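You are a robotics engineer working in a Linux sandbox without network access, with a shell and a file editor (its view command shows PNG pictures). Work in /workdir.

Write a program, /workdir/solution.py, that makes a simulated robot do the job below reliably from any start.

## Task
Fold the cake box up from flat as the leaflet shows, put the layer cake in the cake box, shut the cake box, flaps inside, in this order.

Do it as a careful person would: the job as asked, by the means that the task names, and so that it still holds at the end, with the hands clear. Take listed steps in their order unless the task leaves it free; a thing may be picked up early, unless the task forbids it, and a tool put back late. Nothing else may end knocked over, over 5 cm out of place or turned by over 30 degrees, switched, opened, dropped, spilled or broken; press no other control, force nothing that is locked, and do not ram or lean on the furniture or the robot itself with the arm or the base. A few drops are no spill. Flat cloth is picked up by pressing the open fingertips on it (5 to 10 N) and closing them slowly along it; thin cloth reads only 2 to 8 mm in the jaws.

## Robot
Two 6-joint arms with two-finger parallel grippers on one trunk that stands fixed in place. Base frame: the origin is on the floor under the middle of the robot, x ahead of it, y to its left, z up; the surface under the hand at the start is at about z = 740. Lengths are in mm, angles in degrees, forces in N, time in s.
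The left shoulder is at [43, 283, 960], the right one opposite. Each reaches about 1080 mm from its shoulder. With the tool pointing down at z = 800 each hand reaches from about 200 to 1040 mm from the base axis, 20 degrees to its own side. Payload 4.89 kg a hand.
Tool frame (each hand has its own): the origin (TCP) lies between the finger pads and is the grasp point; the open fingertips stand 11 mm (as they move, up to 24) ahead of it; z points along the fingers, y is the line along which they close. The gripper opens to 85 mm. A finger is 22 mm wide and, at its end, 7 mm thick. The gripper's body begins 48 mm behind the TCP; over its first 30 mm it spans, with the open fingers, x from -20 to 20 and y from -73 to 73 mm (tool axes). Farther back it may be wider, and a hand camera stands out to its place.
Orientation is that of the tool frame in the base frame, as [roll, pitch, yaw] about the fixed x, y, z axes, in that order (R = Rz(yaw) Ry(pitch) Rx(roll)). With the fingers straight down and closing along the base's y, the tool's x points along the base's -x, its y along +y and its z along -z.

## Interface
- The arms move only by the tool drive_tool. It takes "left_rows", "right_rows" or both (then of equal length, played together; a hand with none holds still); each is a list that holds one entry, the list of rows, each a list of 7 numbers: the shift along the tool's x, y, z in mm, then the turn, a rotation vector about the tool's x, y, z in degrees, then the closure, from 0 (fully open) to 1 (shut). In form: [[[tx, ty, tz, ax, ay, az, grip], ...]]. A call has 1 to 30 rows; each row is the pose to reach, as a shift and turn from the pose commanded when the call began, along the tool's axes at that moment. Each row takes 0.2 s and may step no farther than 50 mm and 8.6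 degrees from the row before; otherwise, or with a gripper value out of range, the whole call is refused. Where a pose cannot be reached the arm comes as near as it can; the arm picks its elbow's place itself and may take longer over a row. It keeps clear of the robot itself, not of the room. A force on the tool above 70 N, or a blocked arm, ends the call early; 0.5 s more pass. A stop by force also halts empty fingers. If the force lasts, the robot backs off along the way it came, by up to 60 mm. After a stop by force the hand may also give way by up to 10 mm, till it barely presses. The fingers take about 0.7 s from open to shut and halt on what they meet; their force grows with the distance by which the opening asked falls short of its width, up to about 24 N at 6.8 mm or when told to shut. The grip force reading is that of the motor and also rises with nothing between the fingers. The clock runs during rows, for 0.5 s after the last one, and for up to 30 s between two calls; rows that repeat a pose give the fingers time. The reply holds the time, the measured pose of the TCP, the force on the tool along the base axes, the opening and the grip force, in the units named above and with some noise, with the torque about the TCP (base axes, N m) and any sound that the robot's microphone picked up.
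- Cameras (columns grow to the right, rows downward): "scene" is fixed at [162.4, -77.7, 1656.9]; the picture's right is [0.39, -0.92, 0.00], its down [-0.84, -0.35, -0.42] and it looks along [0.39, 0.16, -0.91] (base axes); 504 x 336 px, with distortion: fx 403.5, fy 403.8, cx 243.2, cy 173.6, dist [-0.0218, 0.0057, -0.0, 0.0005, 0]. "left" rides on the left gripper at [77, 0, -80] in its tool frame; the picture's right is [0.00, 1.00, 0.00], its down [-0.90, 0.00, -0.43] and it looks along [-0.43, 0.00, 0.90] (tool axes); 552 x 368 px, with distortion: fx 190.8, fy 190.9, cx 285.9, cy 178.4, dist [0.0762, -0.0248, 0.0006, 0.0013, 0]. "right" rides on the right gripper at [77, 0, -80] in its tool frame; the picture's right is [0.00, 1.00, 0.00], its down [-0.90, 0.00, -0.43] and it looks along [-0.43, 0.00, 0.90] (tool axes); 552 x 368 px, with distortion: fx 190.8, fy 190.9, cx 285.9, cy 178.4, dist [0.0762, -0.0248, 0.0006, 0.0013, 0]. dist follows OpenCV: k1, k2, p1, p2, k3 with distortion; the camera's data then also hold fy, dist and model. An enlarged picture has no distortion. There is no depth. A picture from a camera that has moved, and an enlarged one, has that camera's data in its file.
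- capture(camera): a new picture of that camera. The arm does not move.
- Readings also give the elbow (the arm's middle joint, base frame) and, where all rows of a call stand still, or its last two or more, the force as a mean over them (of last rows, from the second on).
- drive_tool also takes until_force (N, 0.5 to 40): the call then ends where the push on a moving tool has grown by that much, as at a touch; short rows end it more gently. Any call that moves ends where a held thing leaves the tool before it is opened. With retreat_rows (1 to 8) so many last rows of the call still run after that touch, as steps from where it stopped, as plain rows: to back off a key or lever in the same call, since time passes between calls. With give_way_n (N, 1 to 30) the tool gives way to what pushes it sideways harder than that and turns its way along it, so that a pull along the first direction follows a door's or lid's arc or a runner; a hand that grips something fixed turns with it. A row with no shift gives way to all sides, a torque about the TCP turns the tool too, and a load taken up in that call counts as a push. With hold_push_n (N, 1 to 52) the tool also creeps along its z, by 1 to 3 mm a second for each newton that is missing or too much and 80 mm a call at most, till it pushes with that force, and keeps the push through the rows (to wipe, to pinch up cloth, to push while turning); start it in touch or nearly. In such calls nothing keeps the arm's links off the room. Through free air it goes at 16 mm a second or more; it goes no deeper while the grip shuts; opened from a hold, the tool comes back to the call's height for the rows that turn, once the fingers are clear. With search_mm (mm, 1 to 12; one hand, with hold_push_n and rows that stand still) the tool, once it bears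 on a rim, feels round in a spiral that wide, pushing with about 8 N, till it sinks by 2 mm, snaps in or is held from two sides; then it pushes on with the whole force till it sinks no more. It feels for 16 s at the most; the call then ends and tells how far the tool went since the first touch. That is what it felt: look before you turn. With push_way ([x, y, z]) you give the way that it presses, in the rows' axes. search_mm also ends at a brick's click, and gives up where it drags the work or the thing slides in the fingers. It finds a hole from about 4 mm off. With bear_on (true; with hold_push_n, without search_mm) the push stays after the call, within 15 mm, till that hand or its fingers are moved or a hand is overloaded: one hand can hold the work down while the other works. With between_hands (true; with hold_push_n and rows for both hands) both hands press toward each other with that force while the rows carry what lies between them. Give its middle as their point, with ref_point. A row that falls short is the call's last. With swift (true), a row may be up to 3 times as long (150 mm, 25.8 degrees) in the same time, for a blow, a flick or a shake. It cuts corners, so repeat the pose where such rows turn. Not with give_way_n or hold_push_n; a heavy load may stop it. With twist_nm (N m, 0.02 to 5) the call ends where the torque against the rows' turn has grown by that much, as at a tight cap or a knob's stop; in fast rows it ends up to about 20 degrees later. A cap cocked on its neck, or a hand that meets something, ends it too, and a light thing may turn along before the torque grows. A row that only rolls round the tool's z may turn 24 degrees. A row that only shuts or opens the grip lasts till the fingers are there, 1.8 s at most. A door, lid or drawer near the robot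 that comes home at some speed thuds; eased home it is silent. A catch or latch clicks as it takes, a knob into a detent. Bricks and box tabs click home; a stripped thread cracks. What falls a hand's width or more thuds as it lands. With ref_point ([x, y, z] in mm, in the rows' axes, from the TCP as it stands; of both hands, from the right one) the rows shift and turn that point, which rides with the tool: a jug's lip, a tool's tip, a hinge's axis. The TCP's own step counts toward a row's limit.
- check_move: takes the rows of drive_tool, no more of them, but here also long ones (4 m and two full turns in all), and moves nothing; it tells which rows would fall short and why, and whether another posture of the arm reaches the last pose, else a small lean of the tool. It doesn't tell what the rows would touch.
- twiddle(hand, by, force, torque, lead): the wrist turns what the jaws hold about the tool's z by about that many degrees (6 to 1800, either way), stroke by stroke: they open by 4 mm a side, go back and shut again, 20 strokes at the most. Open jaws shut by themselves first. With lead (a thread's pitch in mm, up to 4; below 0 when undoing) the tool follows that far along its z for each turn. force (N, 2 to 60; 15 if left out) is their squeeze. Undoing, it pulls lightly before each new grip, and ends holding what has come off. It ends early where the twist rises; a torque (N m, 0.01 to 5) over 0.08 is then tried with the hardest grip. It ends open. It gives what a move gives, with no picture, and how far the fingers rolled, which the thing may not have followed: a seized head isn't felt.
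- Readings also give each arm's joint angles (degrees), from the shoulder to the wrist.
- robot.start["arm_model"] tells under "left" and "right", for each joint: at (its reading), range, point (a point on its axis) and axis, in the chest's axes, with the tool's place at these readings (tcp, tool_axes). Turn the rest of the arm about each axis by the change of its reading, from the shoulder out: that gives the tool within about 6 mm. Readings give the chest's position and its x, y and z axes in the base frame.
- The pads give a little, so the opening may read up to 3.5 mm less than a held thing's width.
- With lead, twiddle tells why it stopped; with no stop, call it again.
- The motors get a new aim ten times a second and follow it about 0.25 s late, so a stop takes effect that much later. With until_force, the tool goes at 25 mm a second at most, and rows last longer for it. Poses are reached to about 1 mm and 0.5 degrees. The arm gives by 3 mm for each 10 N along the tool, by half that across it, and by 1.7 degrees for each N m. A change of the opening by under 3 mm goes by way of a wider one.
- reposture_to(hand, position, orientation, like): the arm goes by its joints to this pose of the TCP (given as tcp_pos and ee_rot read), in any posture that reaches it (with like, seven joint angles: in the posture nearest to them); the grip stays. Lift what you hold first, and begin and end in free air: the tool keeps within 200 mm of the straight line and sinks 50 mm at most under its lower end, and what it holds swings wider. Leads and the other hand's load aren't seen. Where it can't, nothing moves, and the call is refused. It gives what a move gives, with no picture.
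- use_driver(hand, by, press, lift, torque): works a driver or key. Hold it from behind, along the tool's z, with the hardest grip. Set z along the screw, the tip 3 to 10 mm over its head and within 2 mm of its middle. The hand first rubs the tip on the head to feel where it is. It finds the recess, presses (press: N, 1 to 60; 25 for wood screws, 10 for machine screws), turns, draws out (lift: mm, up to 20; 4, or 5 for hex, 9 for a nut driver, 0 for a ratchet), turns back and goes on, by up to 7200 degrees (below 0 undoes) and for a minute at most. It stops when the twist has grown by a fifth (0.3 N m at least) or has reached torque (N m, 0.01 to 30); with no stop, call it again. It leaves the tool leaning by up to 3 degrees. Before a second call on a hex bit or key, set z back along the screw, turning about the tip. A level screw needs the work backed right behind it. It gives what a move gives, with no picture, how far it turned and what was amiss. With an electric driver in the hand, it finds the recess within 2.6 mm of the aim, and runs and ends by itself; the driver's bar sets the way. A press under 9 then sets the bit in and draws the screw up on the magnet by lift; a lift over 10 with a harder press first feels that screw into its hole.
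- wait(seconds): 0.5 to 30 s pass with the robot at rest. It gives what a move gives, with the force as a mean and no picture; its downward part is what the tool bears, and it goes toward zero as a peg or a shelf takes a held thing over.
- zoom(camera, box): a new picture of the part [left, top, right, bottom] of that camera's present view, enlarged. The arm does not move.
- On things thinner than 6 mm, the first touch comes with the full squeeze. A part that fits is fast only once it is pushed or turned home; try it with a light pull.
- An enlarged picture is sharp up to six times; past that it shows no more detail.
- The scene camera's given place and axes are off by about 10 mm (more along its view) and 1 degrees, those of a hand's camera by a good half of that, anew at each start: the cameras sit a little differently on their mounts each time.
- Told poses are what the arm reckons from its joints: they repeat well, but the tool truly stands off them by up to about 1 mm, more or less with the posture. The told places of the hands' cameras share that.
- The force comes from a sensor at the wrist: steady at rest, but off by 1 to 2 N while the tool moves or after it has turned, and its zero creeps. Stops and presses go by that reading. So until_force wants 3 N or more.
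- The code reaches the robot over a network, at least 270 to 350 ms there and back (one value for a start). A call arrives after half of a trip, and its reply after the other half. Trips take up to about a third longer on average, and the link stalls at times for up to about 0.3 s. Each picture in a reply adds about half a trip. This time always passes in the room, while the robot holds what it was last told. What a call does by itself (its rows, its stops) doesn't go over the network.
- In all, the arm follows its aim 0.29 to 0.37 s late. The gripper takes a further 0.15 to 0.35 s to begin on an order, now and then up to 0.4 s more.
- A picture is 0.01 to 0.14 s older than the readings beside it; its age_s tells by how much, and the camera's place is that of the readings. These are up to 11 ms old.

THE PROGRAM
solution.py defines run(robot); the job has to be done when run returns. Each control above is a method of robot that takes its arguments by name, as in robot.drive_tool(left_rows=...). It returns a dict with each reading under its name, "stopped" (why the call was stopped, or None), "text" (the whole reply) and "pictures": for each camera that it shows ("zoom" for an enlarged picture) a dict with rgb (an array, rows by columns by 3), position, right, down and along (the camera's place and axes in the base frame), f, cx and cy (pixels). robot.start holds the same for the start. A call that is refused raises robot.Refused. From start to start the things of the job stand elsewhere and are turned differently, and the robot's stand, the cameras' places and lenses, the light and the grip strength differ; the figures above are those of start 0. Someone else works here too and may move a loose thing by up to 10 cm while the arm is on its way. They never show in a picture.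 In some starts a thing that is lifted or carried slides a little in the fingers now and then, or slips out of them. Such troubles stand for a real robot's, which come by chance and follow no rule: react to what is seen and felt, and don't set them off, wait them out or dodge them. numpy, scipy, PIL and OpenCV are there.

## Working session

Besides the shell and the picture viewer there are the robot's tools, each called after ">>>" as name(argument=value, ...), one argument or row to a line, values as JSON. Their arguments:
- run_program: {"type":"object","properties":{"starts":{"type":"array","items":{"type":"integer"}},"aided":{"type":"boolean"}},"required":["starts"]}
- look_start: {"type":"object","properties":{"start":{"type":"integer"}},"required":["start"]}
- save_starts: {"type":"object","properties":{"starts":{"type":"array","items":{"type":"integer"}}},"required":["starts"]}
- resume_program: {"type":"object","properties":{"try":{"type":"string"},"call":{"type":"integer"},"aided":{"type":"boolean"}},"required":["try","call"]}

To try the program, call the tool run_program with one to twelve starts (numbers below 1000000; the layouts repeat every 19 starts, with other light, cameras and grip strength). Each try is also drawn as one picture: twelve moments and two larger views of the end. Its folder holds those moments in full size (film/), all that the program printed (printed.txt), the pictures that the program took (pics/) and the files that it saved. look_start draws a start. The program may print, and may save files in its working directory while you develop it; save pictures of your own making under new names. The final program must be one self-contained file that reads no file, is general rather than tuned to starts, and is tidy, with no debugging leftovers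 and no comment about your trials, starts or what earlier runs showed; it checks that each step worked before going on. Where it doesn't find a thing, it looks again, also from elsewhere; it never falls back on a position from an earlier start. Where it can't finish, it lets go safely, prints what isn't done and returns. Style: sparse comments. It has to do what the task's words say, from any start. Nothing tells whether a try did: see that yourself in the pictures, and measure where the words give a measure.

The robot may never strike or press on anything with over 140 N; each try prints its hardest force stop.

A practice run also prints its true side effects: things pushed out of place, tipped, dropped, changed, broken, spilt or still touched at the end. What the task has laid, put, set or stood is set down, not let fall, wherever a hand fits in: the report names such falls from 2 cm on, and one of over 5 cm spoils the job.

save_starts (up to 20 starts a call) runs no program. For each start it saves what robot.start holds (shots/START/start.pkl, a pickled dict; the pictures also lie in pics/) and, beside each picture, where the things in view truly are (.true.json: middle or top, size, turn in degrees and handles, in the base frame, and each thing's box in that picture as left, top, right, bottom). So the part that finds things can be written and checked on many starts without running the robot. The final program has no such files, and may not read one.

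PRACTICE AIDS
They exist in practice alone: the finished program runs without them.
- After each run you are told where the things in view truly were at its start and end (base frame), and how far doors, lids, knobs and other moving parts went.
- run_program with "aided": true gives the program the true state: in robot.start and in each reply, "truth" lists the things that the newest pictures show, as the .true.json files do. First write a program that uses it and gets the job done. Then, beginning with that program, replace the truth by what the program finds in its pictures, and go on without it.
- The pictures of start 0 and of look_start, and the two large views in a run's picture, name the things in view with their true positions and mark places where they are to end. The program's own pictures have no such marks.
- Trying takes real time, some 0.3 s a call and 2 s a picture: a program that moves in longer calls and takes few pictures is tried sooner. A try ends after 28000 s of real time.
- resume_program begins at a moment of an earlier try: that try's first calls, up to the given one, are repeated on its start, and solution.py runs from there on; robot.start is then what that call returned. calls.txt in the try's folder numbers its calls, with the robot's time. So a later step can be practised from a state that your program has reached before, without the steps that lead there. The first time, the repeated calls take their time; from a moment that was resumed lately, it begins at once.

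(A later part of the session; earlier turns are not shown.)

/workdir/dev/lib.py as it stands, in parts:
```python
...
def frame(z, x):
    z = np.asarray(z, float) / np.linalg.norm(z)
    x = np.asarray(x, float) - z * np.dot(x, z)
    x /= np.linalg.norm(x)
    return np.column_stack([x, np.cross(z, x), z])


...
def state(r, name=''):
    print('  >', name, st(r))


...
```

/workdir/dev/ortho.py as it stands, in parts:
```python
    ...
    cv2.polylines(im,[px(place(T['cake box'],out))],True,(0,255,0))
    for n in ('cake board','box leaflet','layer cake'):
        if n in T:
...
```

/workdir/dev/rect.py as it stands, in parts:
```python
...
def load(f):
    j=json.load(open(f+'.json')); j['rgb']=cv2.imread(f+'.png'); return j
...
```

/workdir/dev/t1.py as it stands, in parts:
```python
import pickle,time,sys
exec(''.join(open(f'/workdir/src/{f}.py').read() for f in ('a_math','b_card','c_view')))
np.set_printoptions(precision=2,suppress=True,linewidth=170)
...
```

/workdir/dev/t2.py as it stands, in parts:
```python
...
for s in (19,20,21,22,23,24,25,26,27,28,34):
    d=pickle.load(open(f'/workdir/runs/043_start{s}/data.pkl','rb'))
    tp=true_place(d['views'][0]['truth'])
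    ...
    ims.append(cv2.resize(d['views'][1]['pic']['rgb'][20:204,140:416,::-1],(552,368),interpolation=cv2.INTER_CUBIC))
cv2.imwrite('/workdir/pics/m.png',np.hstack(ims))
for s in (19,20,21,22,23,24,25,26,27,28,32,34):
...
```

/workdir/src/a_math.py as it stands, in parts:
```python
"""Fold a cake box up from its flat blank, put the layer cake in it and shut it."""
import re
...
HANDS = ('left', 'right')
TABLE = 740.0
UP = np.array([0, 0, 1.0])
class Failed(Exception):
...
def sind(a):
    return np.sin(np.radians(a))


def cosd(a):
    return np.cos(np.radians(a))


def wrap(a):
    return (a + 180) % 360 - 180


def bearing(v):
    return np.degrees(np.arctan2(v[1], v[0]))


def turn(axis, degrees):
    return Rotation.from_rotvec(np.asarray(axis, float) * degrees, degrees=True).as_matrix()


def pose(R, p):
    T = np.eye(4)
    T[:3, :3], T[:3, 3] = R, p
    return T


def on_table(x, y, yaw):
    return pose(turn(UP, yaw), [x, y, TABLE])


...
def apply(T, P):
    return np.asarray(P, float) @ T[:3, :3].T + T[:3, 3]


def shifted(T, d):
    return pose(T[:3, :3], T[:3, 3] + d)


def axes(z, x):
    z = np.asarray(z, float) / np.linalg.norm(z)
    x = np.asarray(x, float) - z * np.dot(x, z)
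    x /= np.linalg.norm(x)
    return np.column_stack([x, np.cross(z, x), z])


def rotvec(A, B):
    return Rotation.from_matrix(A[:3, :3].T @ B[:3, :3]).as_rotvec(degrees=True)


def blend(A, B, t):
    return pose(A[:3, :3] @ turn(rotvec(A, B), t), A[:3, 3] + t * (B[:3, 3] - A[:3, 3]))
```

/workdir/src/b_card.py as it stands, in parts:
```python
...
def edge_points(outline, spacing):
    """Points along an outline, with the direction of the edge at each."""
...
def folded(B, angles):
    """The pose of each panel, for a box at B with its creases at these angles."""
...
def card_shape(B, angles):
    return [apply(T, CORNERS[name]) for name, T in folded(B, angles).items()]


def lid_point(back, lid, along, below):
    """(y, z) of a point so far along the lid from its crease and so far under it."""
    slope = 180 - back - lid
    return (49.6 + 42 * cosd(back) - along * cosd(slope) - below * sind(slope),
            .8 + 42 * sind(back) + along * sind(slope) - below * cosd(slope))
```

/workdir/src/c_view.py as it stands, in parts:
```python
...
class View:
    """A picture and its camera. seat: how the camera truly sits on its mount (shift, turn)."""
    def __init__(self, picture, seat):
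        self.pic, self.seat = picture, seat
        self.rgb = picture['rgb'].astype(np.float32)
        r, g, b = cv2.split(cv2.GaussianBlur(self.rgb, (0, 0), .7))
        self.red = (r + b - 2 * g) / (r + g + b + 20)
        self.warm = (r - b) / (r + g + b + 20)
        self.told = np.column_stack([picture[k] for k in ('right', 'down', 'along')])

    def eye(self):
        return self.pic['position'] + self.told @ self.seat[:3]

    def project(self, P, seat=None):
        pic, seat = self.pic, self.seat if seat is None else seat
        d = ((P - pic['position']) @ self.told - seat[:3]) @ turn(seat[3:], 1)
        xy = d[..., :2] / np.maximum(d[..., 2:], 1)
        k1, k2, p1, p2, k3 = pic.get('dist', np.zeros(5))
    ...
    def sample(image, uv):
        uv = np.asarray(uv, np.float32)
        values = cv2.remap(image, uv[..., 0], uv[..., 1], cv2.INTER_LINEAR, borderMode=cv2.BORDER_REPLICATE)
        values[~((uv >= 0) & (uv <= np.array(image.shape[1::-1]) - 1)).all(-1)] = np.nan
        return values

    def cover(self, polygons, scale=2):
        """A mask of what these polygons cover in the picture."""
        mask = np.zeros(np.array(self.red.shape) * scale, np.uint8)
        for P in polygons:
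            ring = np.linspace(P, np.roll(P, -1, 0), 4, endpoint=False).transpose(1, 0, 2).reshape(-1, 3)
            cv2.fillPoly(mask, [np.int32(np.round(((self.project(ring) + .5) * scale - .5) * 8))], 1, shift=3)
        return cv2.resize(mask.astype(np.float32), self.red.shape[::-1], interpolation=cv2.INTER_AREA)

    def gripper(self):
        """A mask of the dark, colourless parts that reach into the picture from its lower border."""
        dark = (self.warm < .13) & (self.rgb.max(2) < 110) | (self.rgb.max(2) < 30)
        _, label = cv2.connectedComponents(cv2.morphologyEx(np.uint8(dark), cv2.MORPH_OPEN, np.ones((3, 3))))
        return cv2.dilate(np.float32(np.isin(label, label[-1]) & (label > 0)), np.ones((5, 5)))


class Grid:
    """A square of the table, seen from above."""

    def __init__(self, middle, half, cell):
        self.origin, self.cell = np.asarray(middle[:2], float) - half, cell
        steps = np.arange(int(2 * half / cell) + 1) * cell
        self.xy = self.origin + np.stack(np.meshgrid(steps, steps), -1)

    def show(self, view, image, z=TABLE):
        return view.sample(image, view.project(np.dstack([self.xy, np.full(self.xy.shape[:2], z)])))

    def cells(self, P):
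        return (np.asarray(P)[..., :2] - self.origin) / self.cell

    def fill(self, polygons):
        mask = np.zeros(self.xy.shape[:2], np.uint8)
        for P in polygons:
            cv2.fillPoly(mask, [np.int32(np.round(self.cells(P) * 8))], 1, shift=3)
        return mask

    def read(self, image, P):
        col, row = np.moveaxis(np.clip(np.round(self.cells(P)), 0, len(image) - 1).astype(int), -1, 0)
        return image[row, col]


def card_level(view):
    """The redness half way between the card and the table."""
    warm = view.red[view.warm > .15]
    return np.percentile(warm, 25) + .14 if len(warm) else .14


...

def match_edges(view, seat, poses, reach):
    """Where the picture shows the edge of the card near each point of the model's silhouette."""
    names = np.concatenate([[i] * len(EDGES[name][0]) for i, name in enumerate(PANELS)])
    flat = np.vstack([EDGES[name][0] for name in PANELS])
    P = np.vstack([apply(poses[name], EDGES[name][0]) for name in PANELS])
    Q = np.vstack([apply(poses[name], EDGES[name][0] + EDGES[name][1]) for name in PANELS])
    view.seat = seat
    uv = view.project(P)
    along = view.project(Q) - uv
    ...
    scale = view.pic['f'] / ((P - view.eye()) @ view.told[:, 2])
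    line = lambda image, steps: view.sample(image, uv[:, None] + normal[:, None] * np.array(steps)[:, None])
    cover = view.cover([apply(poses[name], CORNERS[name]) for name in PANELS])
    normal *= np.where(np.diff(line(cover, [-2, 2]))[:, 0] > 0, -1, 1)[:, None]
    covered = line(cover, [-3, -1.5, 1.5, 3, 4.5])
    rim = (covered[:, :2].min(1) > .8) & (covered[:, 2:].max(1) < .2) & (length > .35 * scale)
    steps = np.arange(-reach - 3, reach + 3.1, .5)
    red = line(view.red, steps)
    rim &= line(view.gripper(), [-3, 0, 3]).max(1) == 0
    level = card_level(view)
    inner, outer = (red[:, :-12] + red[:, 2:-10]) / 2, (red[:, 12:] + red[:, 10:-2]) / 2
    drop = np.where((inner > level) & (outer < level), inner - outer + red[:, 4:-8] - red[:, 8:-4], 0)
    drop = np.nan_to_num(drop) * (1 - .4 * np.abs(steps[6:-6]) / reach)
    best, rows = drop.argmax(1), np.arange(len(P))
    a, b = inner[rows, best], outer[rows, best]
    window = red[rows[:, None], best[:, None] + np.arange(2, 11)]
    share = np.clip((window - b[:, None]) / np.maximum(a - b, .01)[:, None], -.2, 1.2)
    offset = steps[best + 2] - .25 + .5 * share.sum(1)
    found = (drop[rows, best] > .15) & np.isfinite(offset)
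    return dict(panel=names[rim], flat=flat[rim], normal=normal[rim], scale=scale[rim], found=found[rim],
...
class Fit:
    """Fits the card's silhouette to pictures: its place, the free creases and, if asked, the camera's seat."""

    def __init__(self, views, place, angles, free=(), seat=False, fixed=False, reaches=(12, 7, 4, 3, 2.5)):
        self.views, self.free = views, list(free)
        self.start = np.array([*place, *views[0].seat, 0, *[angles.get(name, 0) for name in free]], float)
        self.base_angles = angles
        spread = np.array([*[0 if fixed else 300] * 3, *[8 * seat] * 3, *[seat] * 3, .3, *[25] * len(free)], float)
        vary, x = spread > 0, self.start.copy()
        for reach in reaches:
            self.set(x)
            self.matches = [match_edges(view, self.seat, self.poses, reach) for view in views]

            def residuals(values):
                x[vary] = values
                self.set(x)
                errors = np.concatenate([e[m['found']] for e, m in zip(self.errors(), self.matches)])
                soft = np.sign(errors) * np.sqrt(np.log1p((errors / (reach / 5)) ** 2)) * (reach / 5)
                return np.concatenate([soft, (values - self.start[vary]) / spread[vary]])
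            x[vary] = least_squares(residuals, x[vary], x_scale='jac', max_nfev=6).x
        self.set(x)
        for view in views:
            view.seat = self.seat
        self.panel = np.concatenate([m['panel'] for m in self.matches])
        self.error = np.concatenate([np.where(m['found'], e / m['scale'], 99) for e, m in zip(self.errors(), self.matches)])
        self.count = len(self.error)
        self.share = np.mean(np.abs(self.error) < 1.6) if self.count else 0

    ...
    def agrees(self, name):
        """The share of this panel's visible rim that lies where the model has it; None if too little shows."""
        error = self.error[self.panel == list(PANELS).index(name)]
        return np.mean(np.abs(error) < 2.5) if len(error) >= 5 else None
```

```bash
cd /workdir; python3 - <<'E'
s=open('src/c_view.py').read()
a=s.index('    def gripper(self):'); b=s.index('class Grid:')
s=s[:a].rstrip()+'\n\n\n'+s[b:]
s=s.replace("""        self.told = np.column_stack([picture[k] for k in ('right', 'down', 'along')])
""","""        self.told = np.column_stack([picture[k] for k in ('right', 'down', 'along')])
        bright = np.maximum(r, g)
        dark = np.uint8((self.warm < .13) & (bright < 110) | (bright < 30))
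        self.hidden = np.float32(cv2.dilate(cv2.morphologyEx(dark, cv2.MORPH_OPEN, np.ones((3, 3))), np.ones((5, 5))))
        wood = (self.warm > .15) & (self.red < .18) & (self.hidden == 0)
        self.wood_warm, self.wood_red = (np.median(self.warm[wood]), np.median(self.red[wood])) if wood.any() else (.22, .02)
        self.level = self.wood_red + .14
        self.card = np.float32(np.where(self.red > self.level, 1, -1) * (1 - self.hidden))
""")
a=s.index('def card_level(view):'); b=s.index('def match_edges(')
s=s[:a]+'''def search(view, image, shape, middle, half, yaws, size):
    """The place near middle where shape(pose) best matches what is positive in image. Returns (score, place)."""
    cell = size / 65
    grid, patch = Grid(middle, half + size, cell), Grid(middle, size, cell)
    seen, eye, best = np.nan_to_num(grid.show(view, np.float32(image))), view.eye(), (-1, np.array([*middle[:2], 0]))
    for yaw in yaws:
        polygons = [eye + (P - eye) * (eye[2] - TABLE) / (eye[2] - P[:, 2:]) for P in shape(on_table(*middle[:2], yaw))]
        inside = patch.fill(polygons)
        around = cv2.dilate(inside, np.ones((9, 9))) - inside
        if not around.any():
            continue
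        template = np.float32(inside / inside.sum() - around / around.sum()) / 2
        _, score, _, at = cv2.minMaxLoc(cv2.matchTemplate(seen, template, cv2.TM_CCORR))
        if score > best[0]:
            best = score, np.array([*(grid.xy[at[1], at[0]] + size), yaw])
    return best


def search_card(view, angles, middle, half, yaws=range(0, 360, 8)):
    return search(view, view.card, lambda B: card_shape(B, angles), middle, half, yaws, 260)


def rough_angles(views, place, angles, free):
    """Tries the free creases through their range, one by one, and keeps what explains the red in the pictures best."""
    B, angles = on_table(*place), dict(angles)
    for name in list(free) * 2:
        def merit(a):
            shape = card_shape(B, {**angles, name: a})
            return sum((view.cover(shape, 1) * view.card).sum() for view in views) - .5 * abs(a - angles[name])
        angles[name] = max([angles[name], *range(0, 125, 12)], key=merit)
    return angles


'''+s[b:]
s=s.replace("line(view.gripper(), [-3, 0, 3])","line(view.hidden, [-3, 0, 3])").replace("    level = card_level(view)\n","").replace("(inner > level) & (outer < level)","(inner > view.level) & (outer < view.level)")
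s=s.replace("free=(), seat=False, fixed=False, reaches","free=(), seat=False, leeway=100, reaches").replace("*[0 if fixed else 300] * 3,","leeway, leeway, leeway / 2,")
s+='''
def block(T, length, width, bottom, top):
    """The top and the sides of a block."""
    ring = np.array([(1, 1), (-1, 1), (-1, -1), (1, -1)]) * [length / 2, width / 2]
    upper, lower = (apply(T, np.column_stack([ring, [z] * 4])) for z in (top, bottom))
    return [upper] + [np.array([upper[i - 1], upper[i], lower[i], lower[i - 1]]) for i in range(4)]


def search_cake(view, middle, half, bottom):
    """The cake is a deeper orange than the wood, and not as red as the card."""
    orange = np.clip((view.warm - view.wood_warm + view.red - view.wood_red - .05) / .06, -1, 1)
    image = np.where(view.red > view.level, -1, orange) * (1 - view.hidden)
    shape = lambda T: block(T, *CAKE[:2], bottom, bottom + CAKE[2])
    score, place = search(view, image, shape, middle, half, range(0, 180, 8), 130)
    return search(view, image, shape, place, 40, place[2] + np.arange(-9, 10, 3), 130)


def search_board(view, cake):
    """The board is paler and yellower than the table."""
    light = np.log(view.rgb.sum(2) + 20)
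    pale = (light - cv2.GaussianBlur(light, (0, 0), 40)) - 4 * (view.red - view.wood_red)
    image = np.where(view.warm > .6 * view.wood_warm, np.clip(pale / .15, -1, 1), -1) * (1 - view.hidden)
    image[view.cover(block(on_table(*cake), *CAKE[:2], BOARD[2], BOARD[2] + CAKE[2])) > 0] = .3
    return search(view, image, lambda T: block(T, *BOARD[:2], BOARD[2], BOARD[2])[:1], cake, 110, range(0, 180, 5), 160)


def fit_cake(view, place, top):
    """Fits the outline of the cake's top. Returns its place, its height and the share of the outline that agrees."""
    flat, ways = edge_points(np.array([(1, 1), (-1, 1), (-1, -1), (1, -1)]) * [CAKE[0] / 2, CAKE[1] / 2], 3)
    outward = ways[:, [1, 0, 2]] * [1, -1, 0]
    start = np.array([*place, top], float)
    colour = np.log(cv2.GaussianBlur(view.rgb, (0, 0), .8) + 12)
    colour = np.dstack([colour.mean(2), 5 * view.warm, 5 * view.red])
    seen = lambda x, P: view.project(apply(shifted(on_table(*x[:3]), [0, 0, x[3]]), P))
    x, rows = start.copy(), np.arange(len(flat))
    for reach in (12, 8, 5, 4):
        steps = np.arange(-reach - 1.5, reach + 1.6, .5)
        line = seen(x, flat[:, None] + outward[:, None] * steps[:, None])
        along = view.sample(colour, line)
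        change = np.nan_to_num(np.linalg.norm(along[:, 6:] - along[:, :-6], axis=2))
        peak = (change[:, 1:-1] >= np.maximum(change[:, :-2], change[:, 2:])) & (change[:, 1:-1] > np.maximum(.45 * change.max(1), .14)[:, None])
        at = line[rows, peak.argmax(1) + 4]
        visible = view.sample(view.hidden, line)[:, :len(steps) // 2 + 4].max(1) == 0
        found = peak.any(1) & visible
        way = seen(x, flat + ways) - seen(x, flat)
        normal = way[:, ::-1] * [1, -1]
        normal /= np.abs((normal * (seen(x, flat + outward) - seen(x, flat))).sum(1))[:, None] + 1e-9
        error = lambda x: ((at - seen(x, flat)) * normal).sum(1)[found]
        x = least_squares(lambda x: np.concatenate([error(x), (x - start) / [30, 30, 15, 6]]), x, loss='cauchy', f_scale=reach / 4).x
    return x[:3], x[3], (np.abs(error(x)) < 2.2).sum() / max(visible.sum(), len(flat) / 2)

'''
open('src/c_view.py','w').write(s)
s=open('src/a_math.py').read()
s=s.replace("UP = np","CAKE = (140, 52, 30)\nBOARD = (200, 130, 12)\nUP = np")
s=s.replace("return np.degrees(np.arctan2(v[1], v[0]))","return np.degrees(np.arctan2(v[..., 1], v[..., 0]))")
s=s.replace("""    return pose(turn(UP, yaw), [x, y, TABLE])
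""","""    T = np.zeros(np.shape(yaw) + (4, 4))
    T[..., 0, 0] = T[..., 1, 1] = cosd(yaw)
    T[..., 0, 1], T[..., 1, 0] = -sind(yaw), sind(yaw)
    T[..., 0, 3], T[..., 1, 3], T[..., 2, 3] = x, y, TABLE
    T[..., 2, 2] = T[..., 3, 3] = 1
    return T
""")
s=s.replace("return np.asarray(P, float) @ T[:3, :3].T + T[:3, 3]","""P = np.asarray(P, float)
    return P @ np.swapaxes(T[..., :3, :3], -1, -2) + (T[..., None, :3, 3] if T.ndim > 2 else T[:3, 3])""")
open('src/a_math.py','w').write(s)
E
cat > src/d_arms.py <<'E'

# ---- The arms ----

SHOULDER = {'left': np.array([60, 420.0]), 'right': np.array([60, -420.0])}
SIDE = {'left': 1, 'right': -1}
HAND = {1: 'left', -1: 'right'}
TIP = 23.8


def tips(width):
    """How far the fingertips stand ahead of the TCP at this opening."""
    return TIP + 57.15 * (np.sqrt(1 - (width / 114.3 - .106) ** 2) - .994)


def arm_posture(hand, T):
    """The wrist's distance from the shoulder's axis, the stretch of the arm and the roll of its last joint."""
    wrist = T[..., :3, 3] - 242 * T[..., :3, 2]
    way = wrist[..., :2] - SHOULDER[hand]
    radius = np.maximum(np.linalg.norm(way, axis=-1), 135)
    plane = bearing(way) + SIDE[hand] * np.degrees(np.arcsin(134 / radius))
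    stretch = np.hypot(np.sqrt(radius ** 2 - 134 ** 2) - 100, wrist[..., 2] - 960)
    return radius, stretch, wrap(bearing(T[..., 0]) - plane - 180)


def strain(hand, T):
    """By about how many mm a tool pose is out of easy reach; below zero it has room to spare."""
    radius, stretch, roll = arm_posture(hand, T)
    other = np.linalg.norm(T[..., :2, 3] - SHOULDER[HAND[-SIDE[hand]]], axis=-1)
    shelf = np.where(T[..., 2, 3] < TABLE + 90, 190 + 58 * np.abs(T[..., 0, 1]) - T[..., 0, 3], -99)
    return np.maximum.reduce([stretch - 775, 300 - radius, 280 - other, 2 * (np.abs(roll) - 162), shelf])


def overhead(hand, xy, height, heading):
    """The tool pointing down over xy, or as near to that as is easily reached."""
    way = np.asarray(xy[:2]) - SHOULDER[hand]
    radius = np.linalg.norm(way)
    x, y = SHOULDER[hand] + way * np.clip(radius, 340, 880 - .38 * height) / radius
    return pose(axes(-UP, [cosd(heading), sind(heading), 0]), [max(x, 270), y, TABLE + height])


class Arms:
    """Keeps track of the commanded poses and turns lists of poses into rows."""

    def __init__(self, robot):
        self.robot, self.state = robot, robot.start
        self.aim = {hand: self.place(hand) for hand in HANDS}
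        self.trust = {hand: 2 for hand in HANDS}
        self.zero = {hand: np.array(self.state[hand + '_force']) for hand in HANDS}
        self.opening = {hand: min(self.width(hand), 85) for hand in HANDS}

    def place(self, hand):
        return pose(Rotation.from_euler('xyz', self.state[hand + '_ee_rot'], degrees=True).as_matrix(), self.state[hand + '_tcp_pos'])

    def width(self, hand):
        return self.state[hand + '_grip_width']

    def force(self, hand):
        return np.array(self.state[hand + '_force']) - self.zero[hand]

    def settle(self, *hands):
        """The hands stand in free air: zero their force and check the commanded pose against the measured one."""
        for hand in hands:
            self.zero[hand] = np.array(self.state[hand + '_force'])
            if np.linalg.norm(self.place(hand)[:3, 3] - self.aim[hand][:3, 3]) > 2:
                self.trust[hand] = 0
            self.aim[hand] = blend(self.aim[hand], self.place(hand), 1 / (1 + self.trust[hand]))
            self.trust[hand] = min(self.trust[hand] + 1, 6)

    def resync(self, hand):
        T = self.place(hand)
        give = T[:3, :3] @ (T[:3, :3].T @ self.force(hand) * [.15, .15, .3])
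        self.aim[hand], self.trust[hand] = shifted(T, -give), 0

    def rows(self, paths):
        def row(hand, T, width):
            shift = (np.linalg.inv(self.aim[hand]) @ T)[:3, 3]
            return [float(v) for v in (*shift, *rotvec(self.aim[hand], T), np.clip(1 - width / 85, 0, 1))]
        return {hand + '_rows': [[row(hand, *step) for step in path]] for hand, path in paths.items()}

    def paths(self, ways, step, twist, smooth=False):
        """ways: for each hand a list of poses or (pose, opening). The lists run in step."""
        stops = {}
        for hand, way in ways.items():
            stops[hand] = [(self.aim[hand], self.opening[hand])]
            for item in way + way[-1:] * (max(map(len, ways.values())) - len(way)):
                stops[hand].append(item if isinstance(item, tuple) else (item, stops[hand][-1][1]))
        paths = {hand: [] for hand in ways}
        for legs in zip(*[zip(way, way[1:]) for way in stops.values()]):
            sizes = [max(np.linalg.norm((B - A)[:3, 3]) / step, np.linalg.norm(rotvec(A, B)) / twist) for (A, _), (B, _) in legs]
            n = max(1, int(np.ceil(max(sizes) - 1e-6)))
            for hand, ((A, a), (B, b)) in zip(ways, legs):
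                paths[hand] += [(blend(A, B, i / n), a + (b - a) * i / n if smooth else b) for i in range(1, n + 1)]
        return paths

    def go(self, ways, step=40, twist=8, smooth=False, carrying=False, **options):
        """Returns False if the move ended early, at the touch asked for or because the load left the hand."""
        paths = self.paths(ways, step, twist, smooth)
        while any(paths.values()):
            self.state = self.robot.drive_tool(**self.rows({hand: path[:30] for hand, path in paths.items()}), **options)
            why, short = self.state['stopped'] or '', 'out of reach' in self.state['text']
            row = re.search(r'row (\d+)', why)
            done = int(row.group(1)) if row else 30
            for hand, path in paths.items():
                self.aim[hand], self.opening[hand] = path[:done][-1]
                if why or short or 'hold_push_n' in options:
                    self.resync(hand)
            if 'held thing' in why and not carrying:
                paths = self.paths({hand: path[done - 1:] for hand, path in paths.items()}, step, twist)
            elif why and ('held thing' in why or 'until_force' in options):
                return False
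            elif why or short:
                raise Failed(why or 'a pose was out of reach')
            else:
                paths = {hand: path[30:] for hand, path in paths.items()}
        return True

    def route(self, hand, T, width, height):
        """Up to that height, across and down to T, turning the way that keeps the last joint in its range."""
        A = self.aim[hand]
        A, B = (shifted(P, [0, 0, max(0, TABLE + height - P[2, 3])]) for P in (A, T))
        plain = wrap(bearing(B[:, 0]) - bearing(A[:, 0]))
        roll = arm_posture(hand, B)[2] - arm_posture(hand, A)[2]
        half = turn(UP, (plain + 360 * np.round((roll - plain) / 360)) / 2)
        middle = blend(pose(half @ A[:3, :3], A[:3, 3]), pose(half.T @ B[:3, :3], B[:3, 3]), .5)
        way = middle[:2, 3] - SHOULDER[hand]
        middle[:2, 3] += way * max(0, 330 / np.linalg.norm(way) - 1)
        return [A, (middle, width), B, T]

    def can(self, ways):
        paths = self.paths(ways, 150, 60)
        if max(map(len, paths.values())) > 30:
            paths = self.paths(ways, 900, 170)
        return 'fall short' not in self.robot.check_move(**self.rows(paths))['text']

    def bear(self, hand, force):
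        """Presses straight down, and goes on pressing while the other hand works."""
        down = [float(v) for v in -self.aim[hand][2, :3]]
        self.go({hand: [self.aim[hand]] * 5}, hold_push_n=force, bear_on=True, push_way=down)
        if self.force(hand)[2] < force / 2:
            raise Failed('the holding finger found nothing to press on')

E
cat > src/e_poses.py <<'E'

# ---- Tool poses in the box frame. k = 1 or -1 names an end of the box. ----

def tool(point, heading, offset, lean=(0, 0)):
    """The tool's own point offset lies at point, its x runs along heading, and the wrist leans along x and y."""
    R = axes([*-np.tan(np.radians(lean)), -1], [cosd(heading), sind(heading), 0])
    return pose(R, np.asarray(point, float) - R @ offset)


def outward(k):
    return 90 - 90 * k


def holder(k, x, y, width, swing=0):
    """Two open fingertips on the card, the wrist leaning out of the other hand's way."""
    heading = outward(k) + swing
    lean = 20 * np.array([cosd(heading), sind(heading)])
    return lambda z: (tool((k * x, y, z), heading, (11, 0, tips(width)), lean), width)


def ridge_holder(x, y, lean, offset):
    return lambda z: (tool((x, y, 44 + z), 90, (offset, 0, TIP), lean), 0)


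# A shut finger whose narrow face stands d outside of a crease, at height z.
def end_finger(k, crease, y):
    return lambda d, z: tool((k * (crease + d), y, z), outward(k), (-11, 0, TIP))


def front_finger(crease):
    return lambda d, z: tool((15, crease - d, z), 90, (11, 0, TIP))


def rear_finger(crease, x):
    return lambda d, z: tool((x, crease + d, z), 90, (-11, 0, TIP))


def ear_finger(k, a):
    """The shut fingertip rolls on the ear's outer face, corner after corner, so that it does not drag the side along."""
    corner, radius = ((-11, 7), 46) if a < 34 else ((-7, 13), 39) if a < 90 else ((7, 13), 25)
    x, y = [94, -47.4] - radius * np.array([sind(a), cosd(a)]) - corner + .8 * np.array([cosd(a), -sind(a)])
    return tool((k * x, y, np.interp(a, [0, 90], [7, 14])), outward(k), (0, 0, TIP))


def straddle(front, inner, lean, slack=0):
    """One finger behind the front wall and one on the inner wall, for these angles of the two."""
    way = lambda a: np.array([-cosd(a), sind(a)])
    foot, across = np.array([-49.5, .8]), way(180 - lean)
    top = foot + 42.2 * way(front)
    ridge = top + 4.8 * way(front + np.interp(inner, [85, 160, 180], [8, 25, 55]))
    touch = ridge + 25 * way(front + inner) + (.8 + 7 * max(0, sind(180 - front - inner - lean))) * way(front + inner - 90)
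    normal = way(front + 90)
    width = slack + max(((touch - foot) @ normal + .8) / (across @ normal), (touch - ridge) @ across + .8, (touch - top) @ across + .8)
    return tool((20, *touch), 0, (0, -width / 2, tips(width)), (0, -lean)), width


def ridge_finger(z):
    return tool((-52, -48 + max(0, 46 - z) / 4, z), 180, (11, 0, TIP), (-20, 0)), 0


def lid_guide(k, back, lid, along, x, slant=1, below=-.8):
    """An open hand at one end of the lid: the inner finger on the lid, the outer one beside the wing."""
    point = (k * x, *lid_point(back, lid, along, below))
    return tool(point, 90 - 28 * slant * k, (-11, -25 * k, tips(50)), (15 * slant * k, 0)), 50


def wall_grip(k, flip, z=12):
    return tool((k * 92.5, 0, z), 90 * flip, (0, 0, TIP))

E
cat > src/f_room.py <<'E'

# ---- Planning where the box is worked on ----

MIDDLE = np.array([0, 39, 0])
HAND_BALLS = np.array([(0, 0, 15, 13), (0, 25, -35, 25), (0, -25, -35, 25), (-15, 0, -103, 40), (77, 0, -92, 30), (0, 0, -170, 50), (0, 0, -242, 65)], float)
LOCKED = {('side', 1): 89.4, ('side', -1): 89.4, ('ear', 1): 90, ('ear', -1): 90, 'front': 89.3, 'ridge': 92.5, 'inner': 86.7}


def outline(angles):
    """Points round the card as it stands."""
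    poses = folded(np.eye(4), angles)
    points = np.vstack([apply(poses[name], np.vstack([CORNERS[name], EDGES[name][0][::8]])) for name in PANELS])
    return points[np.hypot(*(points - MIDDLE).T[:2]) > 85]


# What each stage needs: the shape of the card, points that must and that should lie over the table, and key poses of the hands.
WALL_STAGE = (
    {}, [(-140, 0, 0), (140, 0, 0), (-90, -125, 0), (90, -125, 0), (-60, 100, 0), (60, 100, 0)],
    [(-165, 0, 0), (165, 0, 0), (15, -165, 0)],
    [(HAND[k], T) for k in (1, -1) for T in (end_finger(k, 91, 0)(50, 0), ear_finger(k, -55), ear_finger(k, 0), ear_finger(k, 145), holder(k, 50, 55, 50)(0)[0])]
    + [('left', front_finger(-96.5)(48, 0)), ('left', straddle(28, 75, 20, 22)[0]), ('right', ridge_finger(44)[0])])
LID_STAGE = (
    LOCKED, [(-95, -50, 0), (95, -50, 0), (-60, 128, 0), (60, 128, 0)],
    [(-145, 150, 0), (145, 150, 0)],
    [(HAND[k], T) for k in (1, -1) for T in (end_finger(k, 87.5, 150)(42, 0), holder(k, 35, 113, 30)(0)[0], lid_guide(k, 58, 86, 64, 44)[0])]
    + [('right', rear_finger(183.6, -35)(42, 0)), ('left', ridge_holder(55, -50, (0, -27), 5)(0)[0]), ('right', tool((0, 0, 6), 180, (0, 0, TIP)))])


def signed_distance(mask, cell):
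    """How far each cell lies outside of the mask."""
    distance = lambda m: np.minimum(cv2.distanceTransform(np.uint8(m), cv2.DIST_L2, 5), 999)
    return (np.maximum(distance(mask == 0) - .5, 0) - np.maximum(distance(mask != 0) - .5, 0)) * cell


class Room:
    """Maps of the table's edge, of what stands tall on the table, and of the low things: the board and the robot's shelf."""

    def __init__(self, views, place, board):
        grid = self.grid = Grid((650, 50), 700, 4)
        votes = 0
        for view in views:
            steep = np.linalg.norm(grid.xy - view.eye()[:2], axis=2) < 2.2 * (view.eye()[2] - TABLE)
            known = (grid.show(view, view.hidden) == 0) & steep
            wood = known & (grid.show(view, view.warm) > .6 * view.wood_warm)
            _, label = cv2.connectedComponents(cv2.morphologyEx(np.uint8(wood), cv2.MORPH_OPEN, np.ones((2, 2))))
            table = label == np.argmax(np.bincount(label[label > 0], minlength=2))
            votes = votes + np.where(table, 1, -.7 * known)
        free = cv2.morphologyEx(np.uint8(votes > 0), cv2.MORPH_OPEN, np.ones((3, 3))) | grid.fill(card_shape(on_table(*place), {}))
        hull = np.zeros_like(free)
        cv2.fillConvexPoly(hull, cv2.convexHull(cv2.findNonZero(cv2.morphologyEx(np.uint8(votes > 0), cv2.MORPH_OPEN, np.ones((25, 25))))), 1)
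        tall = cv2.morphologyEx(hull & ~free & 1, cv2.MORPH_OPEN, cv2.getStructuringElement(cv2.MORPH_ELLIPSE, (7, 7)))
        low = grid.fill(block(on_table(*board), *BOARD[:2], 0, 0)[:1]) | (grid.xy[..., 0] < 140)
        self.over_table = -signed_distance(hull, grid.cell)
        self.from_tall, self.from_low = signed_distance(tall, grid.cell), signed_distance(low, grid.cell)
        self.from_all = np.minimum(self.from_tall, self.from_low)

    def card_room(self, B, points):
        return self.grid.read(self.from_all, apply(B, points)).min(-1)

    def support(self, B, points):
        return self.grid.read(self.over_table, apply(B, points)).min(-1)

    def hand_room(self, T, low=True):
        """The gap between the hand and the things about. The tall one, the leaflet, leans away from its foot."""
        P, radius = apply(T, HAND_BALLS[:, :3]), HAND_BALLS[:, 3]
        height = P[..., 2] - TABLE
        gap = np.where(height - radius < 270, self.grid.read(self.from_tall, P) + .3 * height - radius, 99)
        if low:
            gap = np.minimum(gap, np.where(height - radius < 20, self.grid.read(self.from_low, P) - radius, 99))
        return gap.min(-1)

    def lack(self, B, stage):
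        """By how many mm a place falls short of a stage's needs, and how awkward it is otherwise."""
        angles, must, should, poses = stage
        reach = np.max([strain(hand, B @ T) for hand, T in poses], 0)
        gap = np.minimum(self.card_room(B, outline(angles)), np.min([self.hand_room(B @ T) for _, T in poses], 0))
        awkward = .15 * np.maximum(reach + 70, 0) + np.maximum(16 - gap, 0) + np.clip(5 - self.support(B, should), 0, 8)
        return np.maximum.reduce([reach, 5 - gap, 3 - self.support(B, must)]), awkward

    def work_place(self, place, stages):
        """The best place for these stages, with the lid about toward the robot, and what it lacks."""
        best, span = np.array([place[0], place[1], 90]), np.array([270, 330, 60])
        for counts in ((19, 23, 13), (9, 9, 5)):
            x, y, yaw = (m.ravel() for m in np.meshgrid(*[c + np.linspace(-s, s, n) for c, s, n in zip(best, span, counts)]))
            needs = np.array([self.lack(on_table(x, y, yaw), stage) for stage in stages])
            lack = needs[:, 0].max(0)
            cost = 4 * np.maximum(lack, 0) + needs[:, 1].sum(0) + .3 * np.abs(yaw - 90) + .01 * np.hypot(x - place[0], y - place[1])
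            i = cost.argmin()
            best, span = np.array([x[i], y[i], yaw[i]]), np.array([24, 24, 8])
        return best, lack[i]

    def slides(self, place, goal, angles, ends):
        """Ways to lead the box by a side wall: out to a free spot, round, and on to the goal. Best first."""
        first, last = (apply(on_table(*p), MIDDLE)[:2] for p in (place, goal))
        spots = last + np.stack(np.meshgrid(*[np.arange(-140, 141, 14)] * 2), -1).reshape(-1, 1, 2)
        change, plans = wrap(goal[2] - place[2]), []
        for swing in (change, change - 360 * np.sign(change))[:1 + (abs(change) > 90)]:
            t, n = np.linspace(0, 1, 7)[:, None], int(abs(swing) / 12) + 1
            middles = np.concatenate([first + (spots - first) * t, np.repeat(spots, n, 1), (spots + (last - spots) * t)[:, 1:]], 1)
            yaws = np.broadcast_to(place[2] + swing * np.r_[[0] * 7, np.arange(1, n + 1) / n, [1] * 6], middles.shape[:2])
            B = on_table(middles[..., 0] + MIDDLE[1] * sind(yaws), middles[..., 1] - MIDDLE[1] * cosd(yaws), yaws)
            tight = np.maximum(14 - self.card_room(B, outline(angles)), 0) + np.maximum(70 - self.support(B, [MIDDLE]), 0)
            cost = (tight ** 2).sum(1) / 20 + .02 * np.linalg.norm(np.diff(middles, axis=1), axis=2).sum(1) + abs(swing) / 40
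            for k in ends:
                for hand in HANDS:
                    for flip in (1, -1):
                        T = B @ wall_grip(k, flip)
                        lack = np.maximum(strain(hand, T), 3 - self.hand_room(T)).max(1)
                        lack += 99 * (np.abs(np.diff(arm_posture(hand, T)[2])).max(1) > 90)
                        total = cost + 10 * np.maximum(lack, 0) + .1 * np.maximum(lack + 50, 0)
                        plans.append((total.min(), k, hand, flip, B[total.argmin()]))
        return sorted(plans, key=lambda plan: plan[0])

    def first_folds(self, place, goal):
        """Ways to fold one side where the blank lies: (cost, end, folding hand, place along the side, swing of the holder)."""
        B, plans = on_table(*place), []
        for k in (1, -1):
            onward = self.slides(place, goal, {('side', k): 85}, [k])[0][0]
            for hand in HANDS:
                other = HAND[-SIDE[hand]]
                for y in (0, -22, 22):
                    for swing in (0, -30, 30, -55, 55):
                        finger, hold = end_finger(k, 91, y), holder(-k, 55, y, 56, swing)(0)[0]
                        poses = [(hand, B @ finger(50, 0)), (hand, B @ finger(-35, 12)), (other, B @ hold)]
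                        lack = max(max(strain(h, T), 4 - self.hand_room(T)) for h, T in poses)
                        crossed = k * SIDE[hand] * -B[1, 0]
                        cost = onward + 10 * max(lack, 0) + .1 * max(lack + 50, 0) + 10 * crossed + abs(y) / 5 + abs(swing) / 12
                        cost += 6 * (self.support(B, [(k * 152, y, 0)]) < 0) + 50 * (self.support(B, [(-k * 55, y, 0)]) < 35)
                        plans.append((cost, k, hand, y, swing))
        return sorted(plans, key=lambda plan: plan[0])

E
cat > dev/t3.py <<'E'
import pickle,time,sys
exec(''.join(open(f'/workdir/src/{f}.py').read() for f in ('a_math','b_card','c_view','d_arms','e_poses','f_room')))
np.set_printoptions(precision=0,suppress=True,linewidth=170)
ims=[]
for s in (19,20,21,22,23,24,25,26,27,28,32,34):
    d=pickle.load(open(f'/workdir/runs/043_start{s}/data.pkl','rb'))
    T={k['name']:k for v in d['views'] for k in v['truth']}
    tp=lambda n:np.array([*T[n]['centre'][:2],T[n]['yaw']])
    t=time.time()
    V=[View(v['pic'],np.zeros(6)) for v in d['views'] if v['hand']=='left']
    f=Fit(V,tp('cake box')+[4,-3,2],{},seat=True)
    R=View(d['views'][1]['pic'],np.zeros(6)); g=Fit([R],f.place,{},seat=True,leeway=0)
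    V.append(R)
    e=lambda p,n:np.r_[p[:2]-tp(n)[:2],wrap(2*(p[2]-tp(n)[2]))/2]
    C=[search_cake(v,f.place,520,12) for v in V]
    i=int(np.argmax([c[0] for c in C])); c,z,sh=fit_cake(V[i],C[i][1],42); bs,board=search_board(V[i],c)
    room=Room(V,f.place,board)
    goal,lack=room.work_place(f.place,[WALL_STAGE,LID_STAGE]); l1=lack
    if lack>0: goal,lack=room.work_place(f.place,[WALL_STAGE])
    ff=room.first_folds(f.place,goal)[0]
    sl=room.slides(f.place,goal,{('side',ff[1]):85},[ff[1]])[0]
    print(s,' '.join(f"{a:.2f}/{np.hypot(*e(p,'layer cake')[:2]):.0f}" for a,p in C),e(c,'layer cake'),f'z{z:.0f} {sh:.2f} brd {bs:.2f}',e(board,'cake board'),'goal',goal,f'{l1:.0f} {lack:.0f} fold {ff[0]:.0f}',ff[1:],f'slide {sl[0]:.0f}',sl[2:4],f"minclr {room.card_room(sl[4][3:],outline({('side',ff[1]):85})).min():.0f} {time.time()-t:.1f}s")
    im=np.zeros(room.from_low.shape+(3,),'u1'); im[room.over_table>0]=(90,130,170); im[room.from_tall<0]=255; im[room.from_low<0]=(0,200,200)
    for B,col in [(b,(90,90,90)) for b in sl[4][::3]]+[(on_table(*f.place),(0,0,255)),(on_table(*goal),(0,255,0))]:
        m=room.grid.fill(card_shape(B,{('side',ff[1]):85})); cv2.drawContours(im,cv2.findContours(m,0,1)[0],-1,col)
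    cv2.polylines(im,[np.int32(room.grid.cells((sl[4]@wall_grip(ff[1],1))[:,:2,3]))],False,(255,0,0))
    im=np.ascontiguousarray(im.transpose(1,0,2)[::-1,::-1][50:310,20:320]); cv2.putText(im,str(s),(3,18),0,.6,(255,255,0),2); ims.append(im)
cv2.imwrite('/workdir/pics/m.png',np.vstack([np.hstack(ims[i:i+4]) for i in range(0,12,4)]))
E
python3 dev/t3.py
```

```text
19 0.78/5 0.82/5 0.79/4 0.86/5 [ 3.  1. -1.] z36 1.00 brd 0.57 [ 1. -1.  1.] goal [492. 157.  92.] -5 -5 fold 0 (1, 'right', 0, 0) slide 5 ('left', 1) minclr 20 2.7s
20 0.78/3 0.80/3 0.82/3 0.85/3 [3. 2. 0.] z33 1.00 brd 0.50 [ 2. -2. -2.] goal [431. 262.  74.] 20 -12 fold 6 (1, 'right', 0, -55) slide 6 ('left', 1) minclr 24 2.7s
21 0.35/612 0.78/3 0.79/4 0.84/3 [ 1. -0. -0.] z38 0.93 brd 0.57 [1. 1. 1.] goal [461. 113.  76.] -14 -14 fold 5 (-1, 'left', 0, 0) slide 6 ('left', 1) minclr 18 2.7s
22 0.42/4 0.77/4 0.77/5 0.83/5 [4. 1. 0.] z28 0.99 brd 0.51 [-3. -1.  0.] goal [518. 105.  90.] -12 -12 fold -1 (1, 'right', 0, -30) slide 6 ('right', -1) minclr 27 2.6s
23 0.64/7 0.79/5 0.76/2 0.84/4 [-0.  2.  0.] z35 0.97 brd 0.50 [-2.  0.  1.] goal [515.  86.  90.] -10 -10 fold 3 (1, 'right', 0, 30) slide 5 ('right', 1) minclr 14 2.5s
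24 0.75/6 0.83/6 0.77/8 0.87/6 [3. 3. 0.] z33 1.00 brd 0.61 [ 2. -1. -1.] goal [497.  96.  90.] -11 -11 fold 1 (1, 'right', 0, 0) slide 9 ('left', 1) minclr 20 2.4s
25 0.76/4 0.80/1 0.77/3 0.88/3 [ 2.  1. -0.] z31 1.00 brd 0.61 [-2. -1.  3.] goal [474.  98.  90.] -12 -12 fold 2 (-1, 'left', 0, 0) slide 4 ('left', 1) minclr 18 2.5s
26 0.58/3 0.83/5 0.76/7 0.89/6 [2. 4. 0.] z31 0.99 brd 0.57 [ 0.  0. -2.] goal [431. 116.  90.] 0 -12 fold -0 (-1, 'left', 0, 0) slide 9 ('right', 1) minclr 22 2.6s
27 0.61/4 0.75/7 0.74/2 0.81/4 [ 0. -1. -1.] z38 1.00 brd 0.60 [-1. -2. -1.] goal [456.  79.  90.] -11 -11 fold 4 (1, 'right', 0, 30) slide 5 ('right', 1) minclr 19 2.4s
28 0.40/2 0.83/2 0.78/2 0.86/4 [-1. -1.  0.] z38 1.00 brd 0.52 [-0. -2. -2.] goal [368.  30.  90.] 22 -5 fold 15 (-1, 'left', 22, 0) slide 10 ('left', 1) minclr 10 2.6s
32 0.64/2 0.91/2 0.85/3 0.85/2 [-1. -1. -0.] z36 0.98 brd 0.58 [ 0. -3. -2.] goal [701. 111.  90.] 42 18 fold 96 (-1, 'left', 0, 0) slide 98 ('left', 1) minclr -11 2.5s
34 0.25/2 0.81/4 0.78/2 0.89/4 [-1.  2.  0.] z36 1.00 brd 0.62 [-0. -0.  0.] goal [704. 114. 100.] 12 5 fold 147 (-1, 'right', 0, -55) slide 7 ('left', 1) minclr 27 2.6s
```

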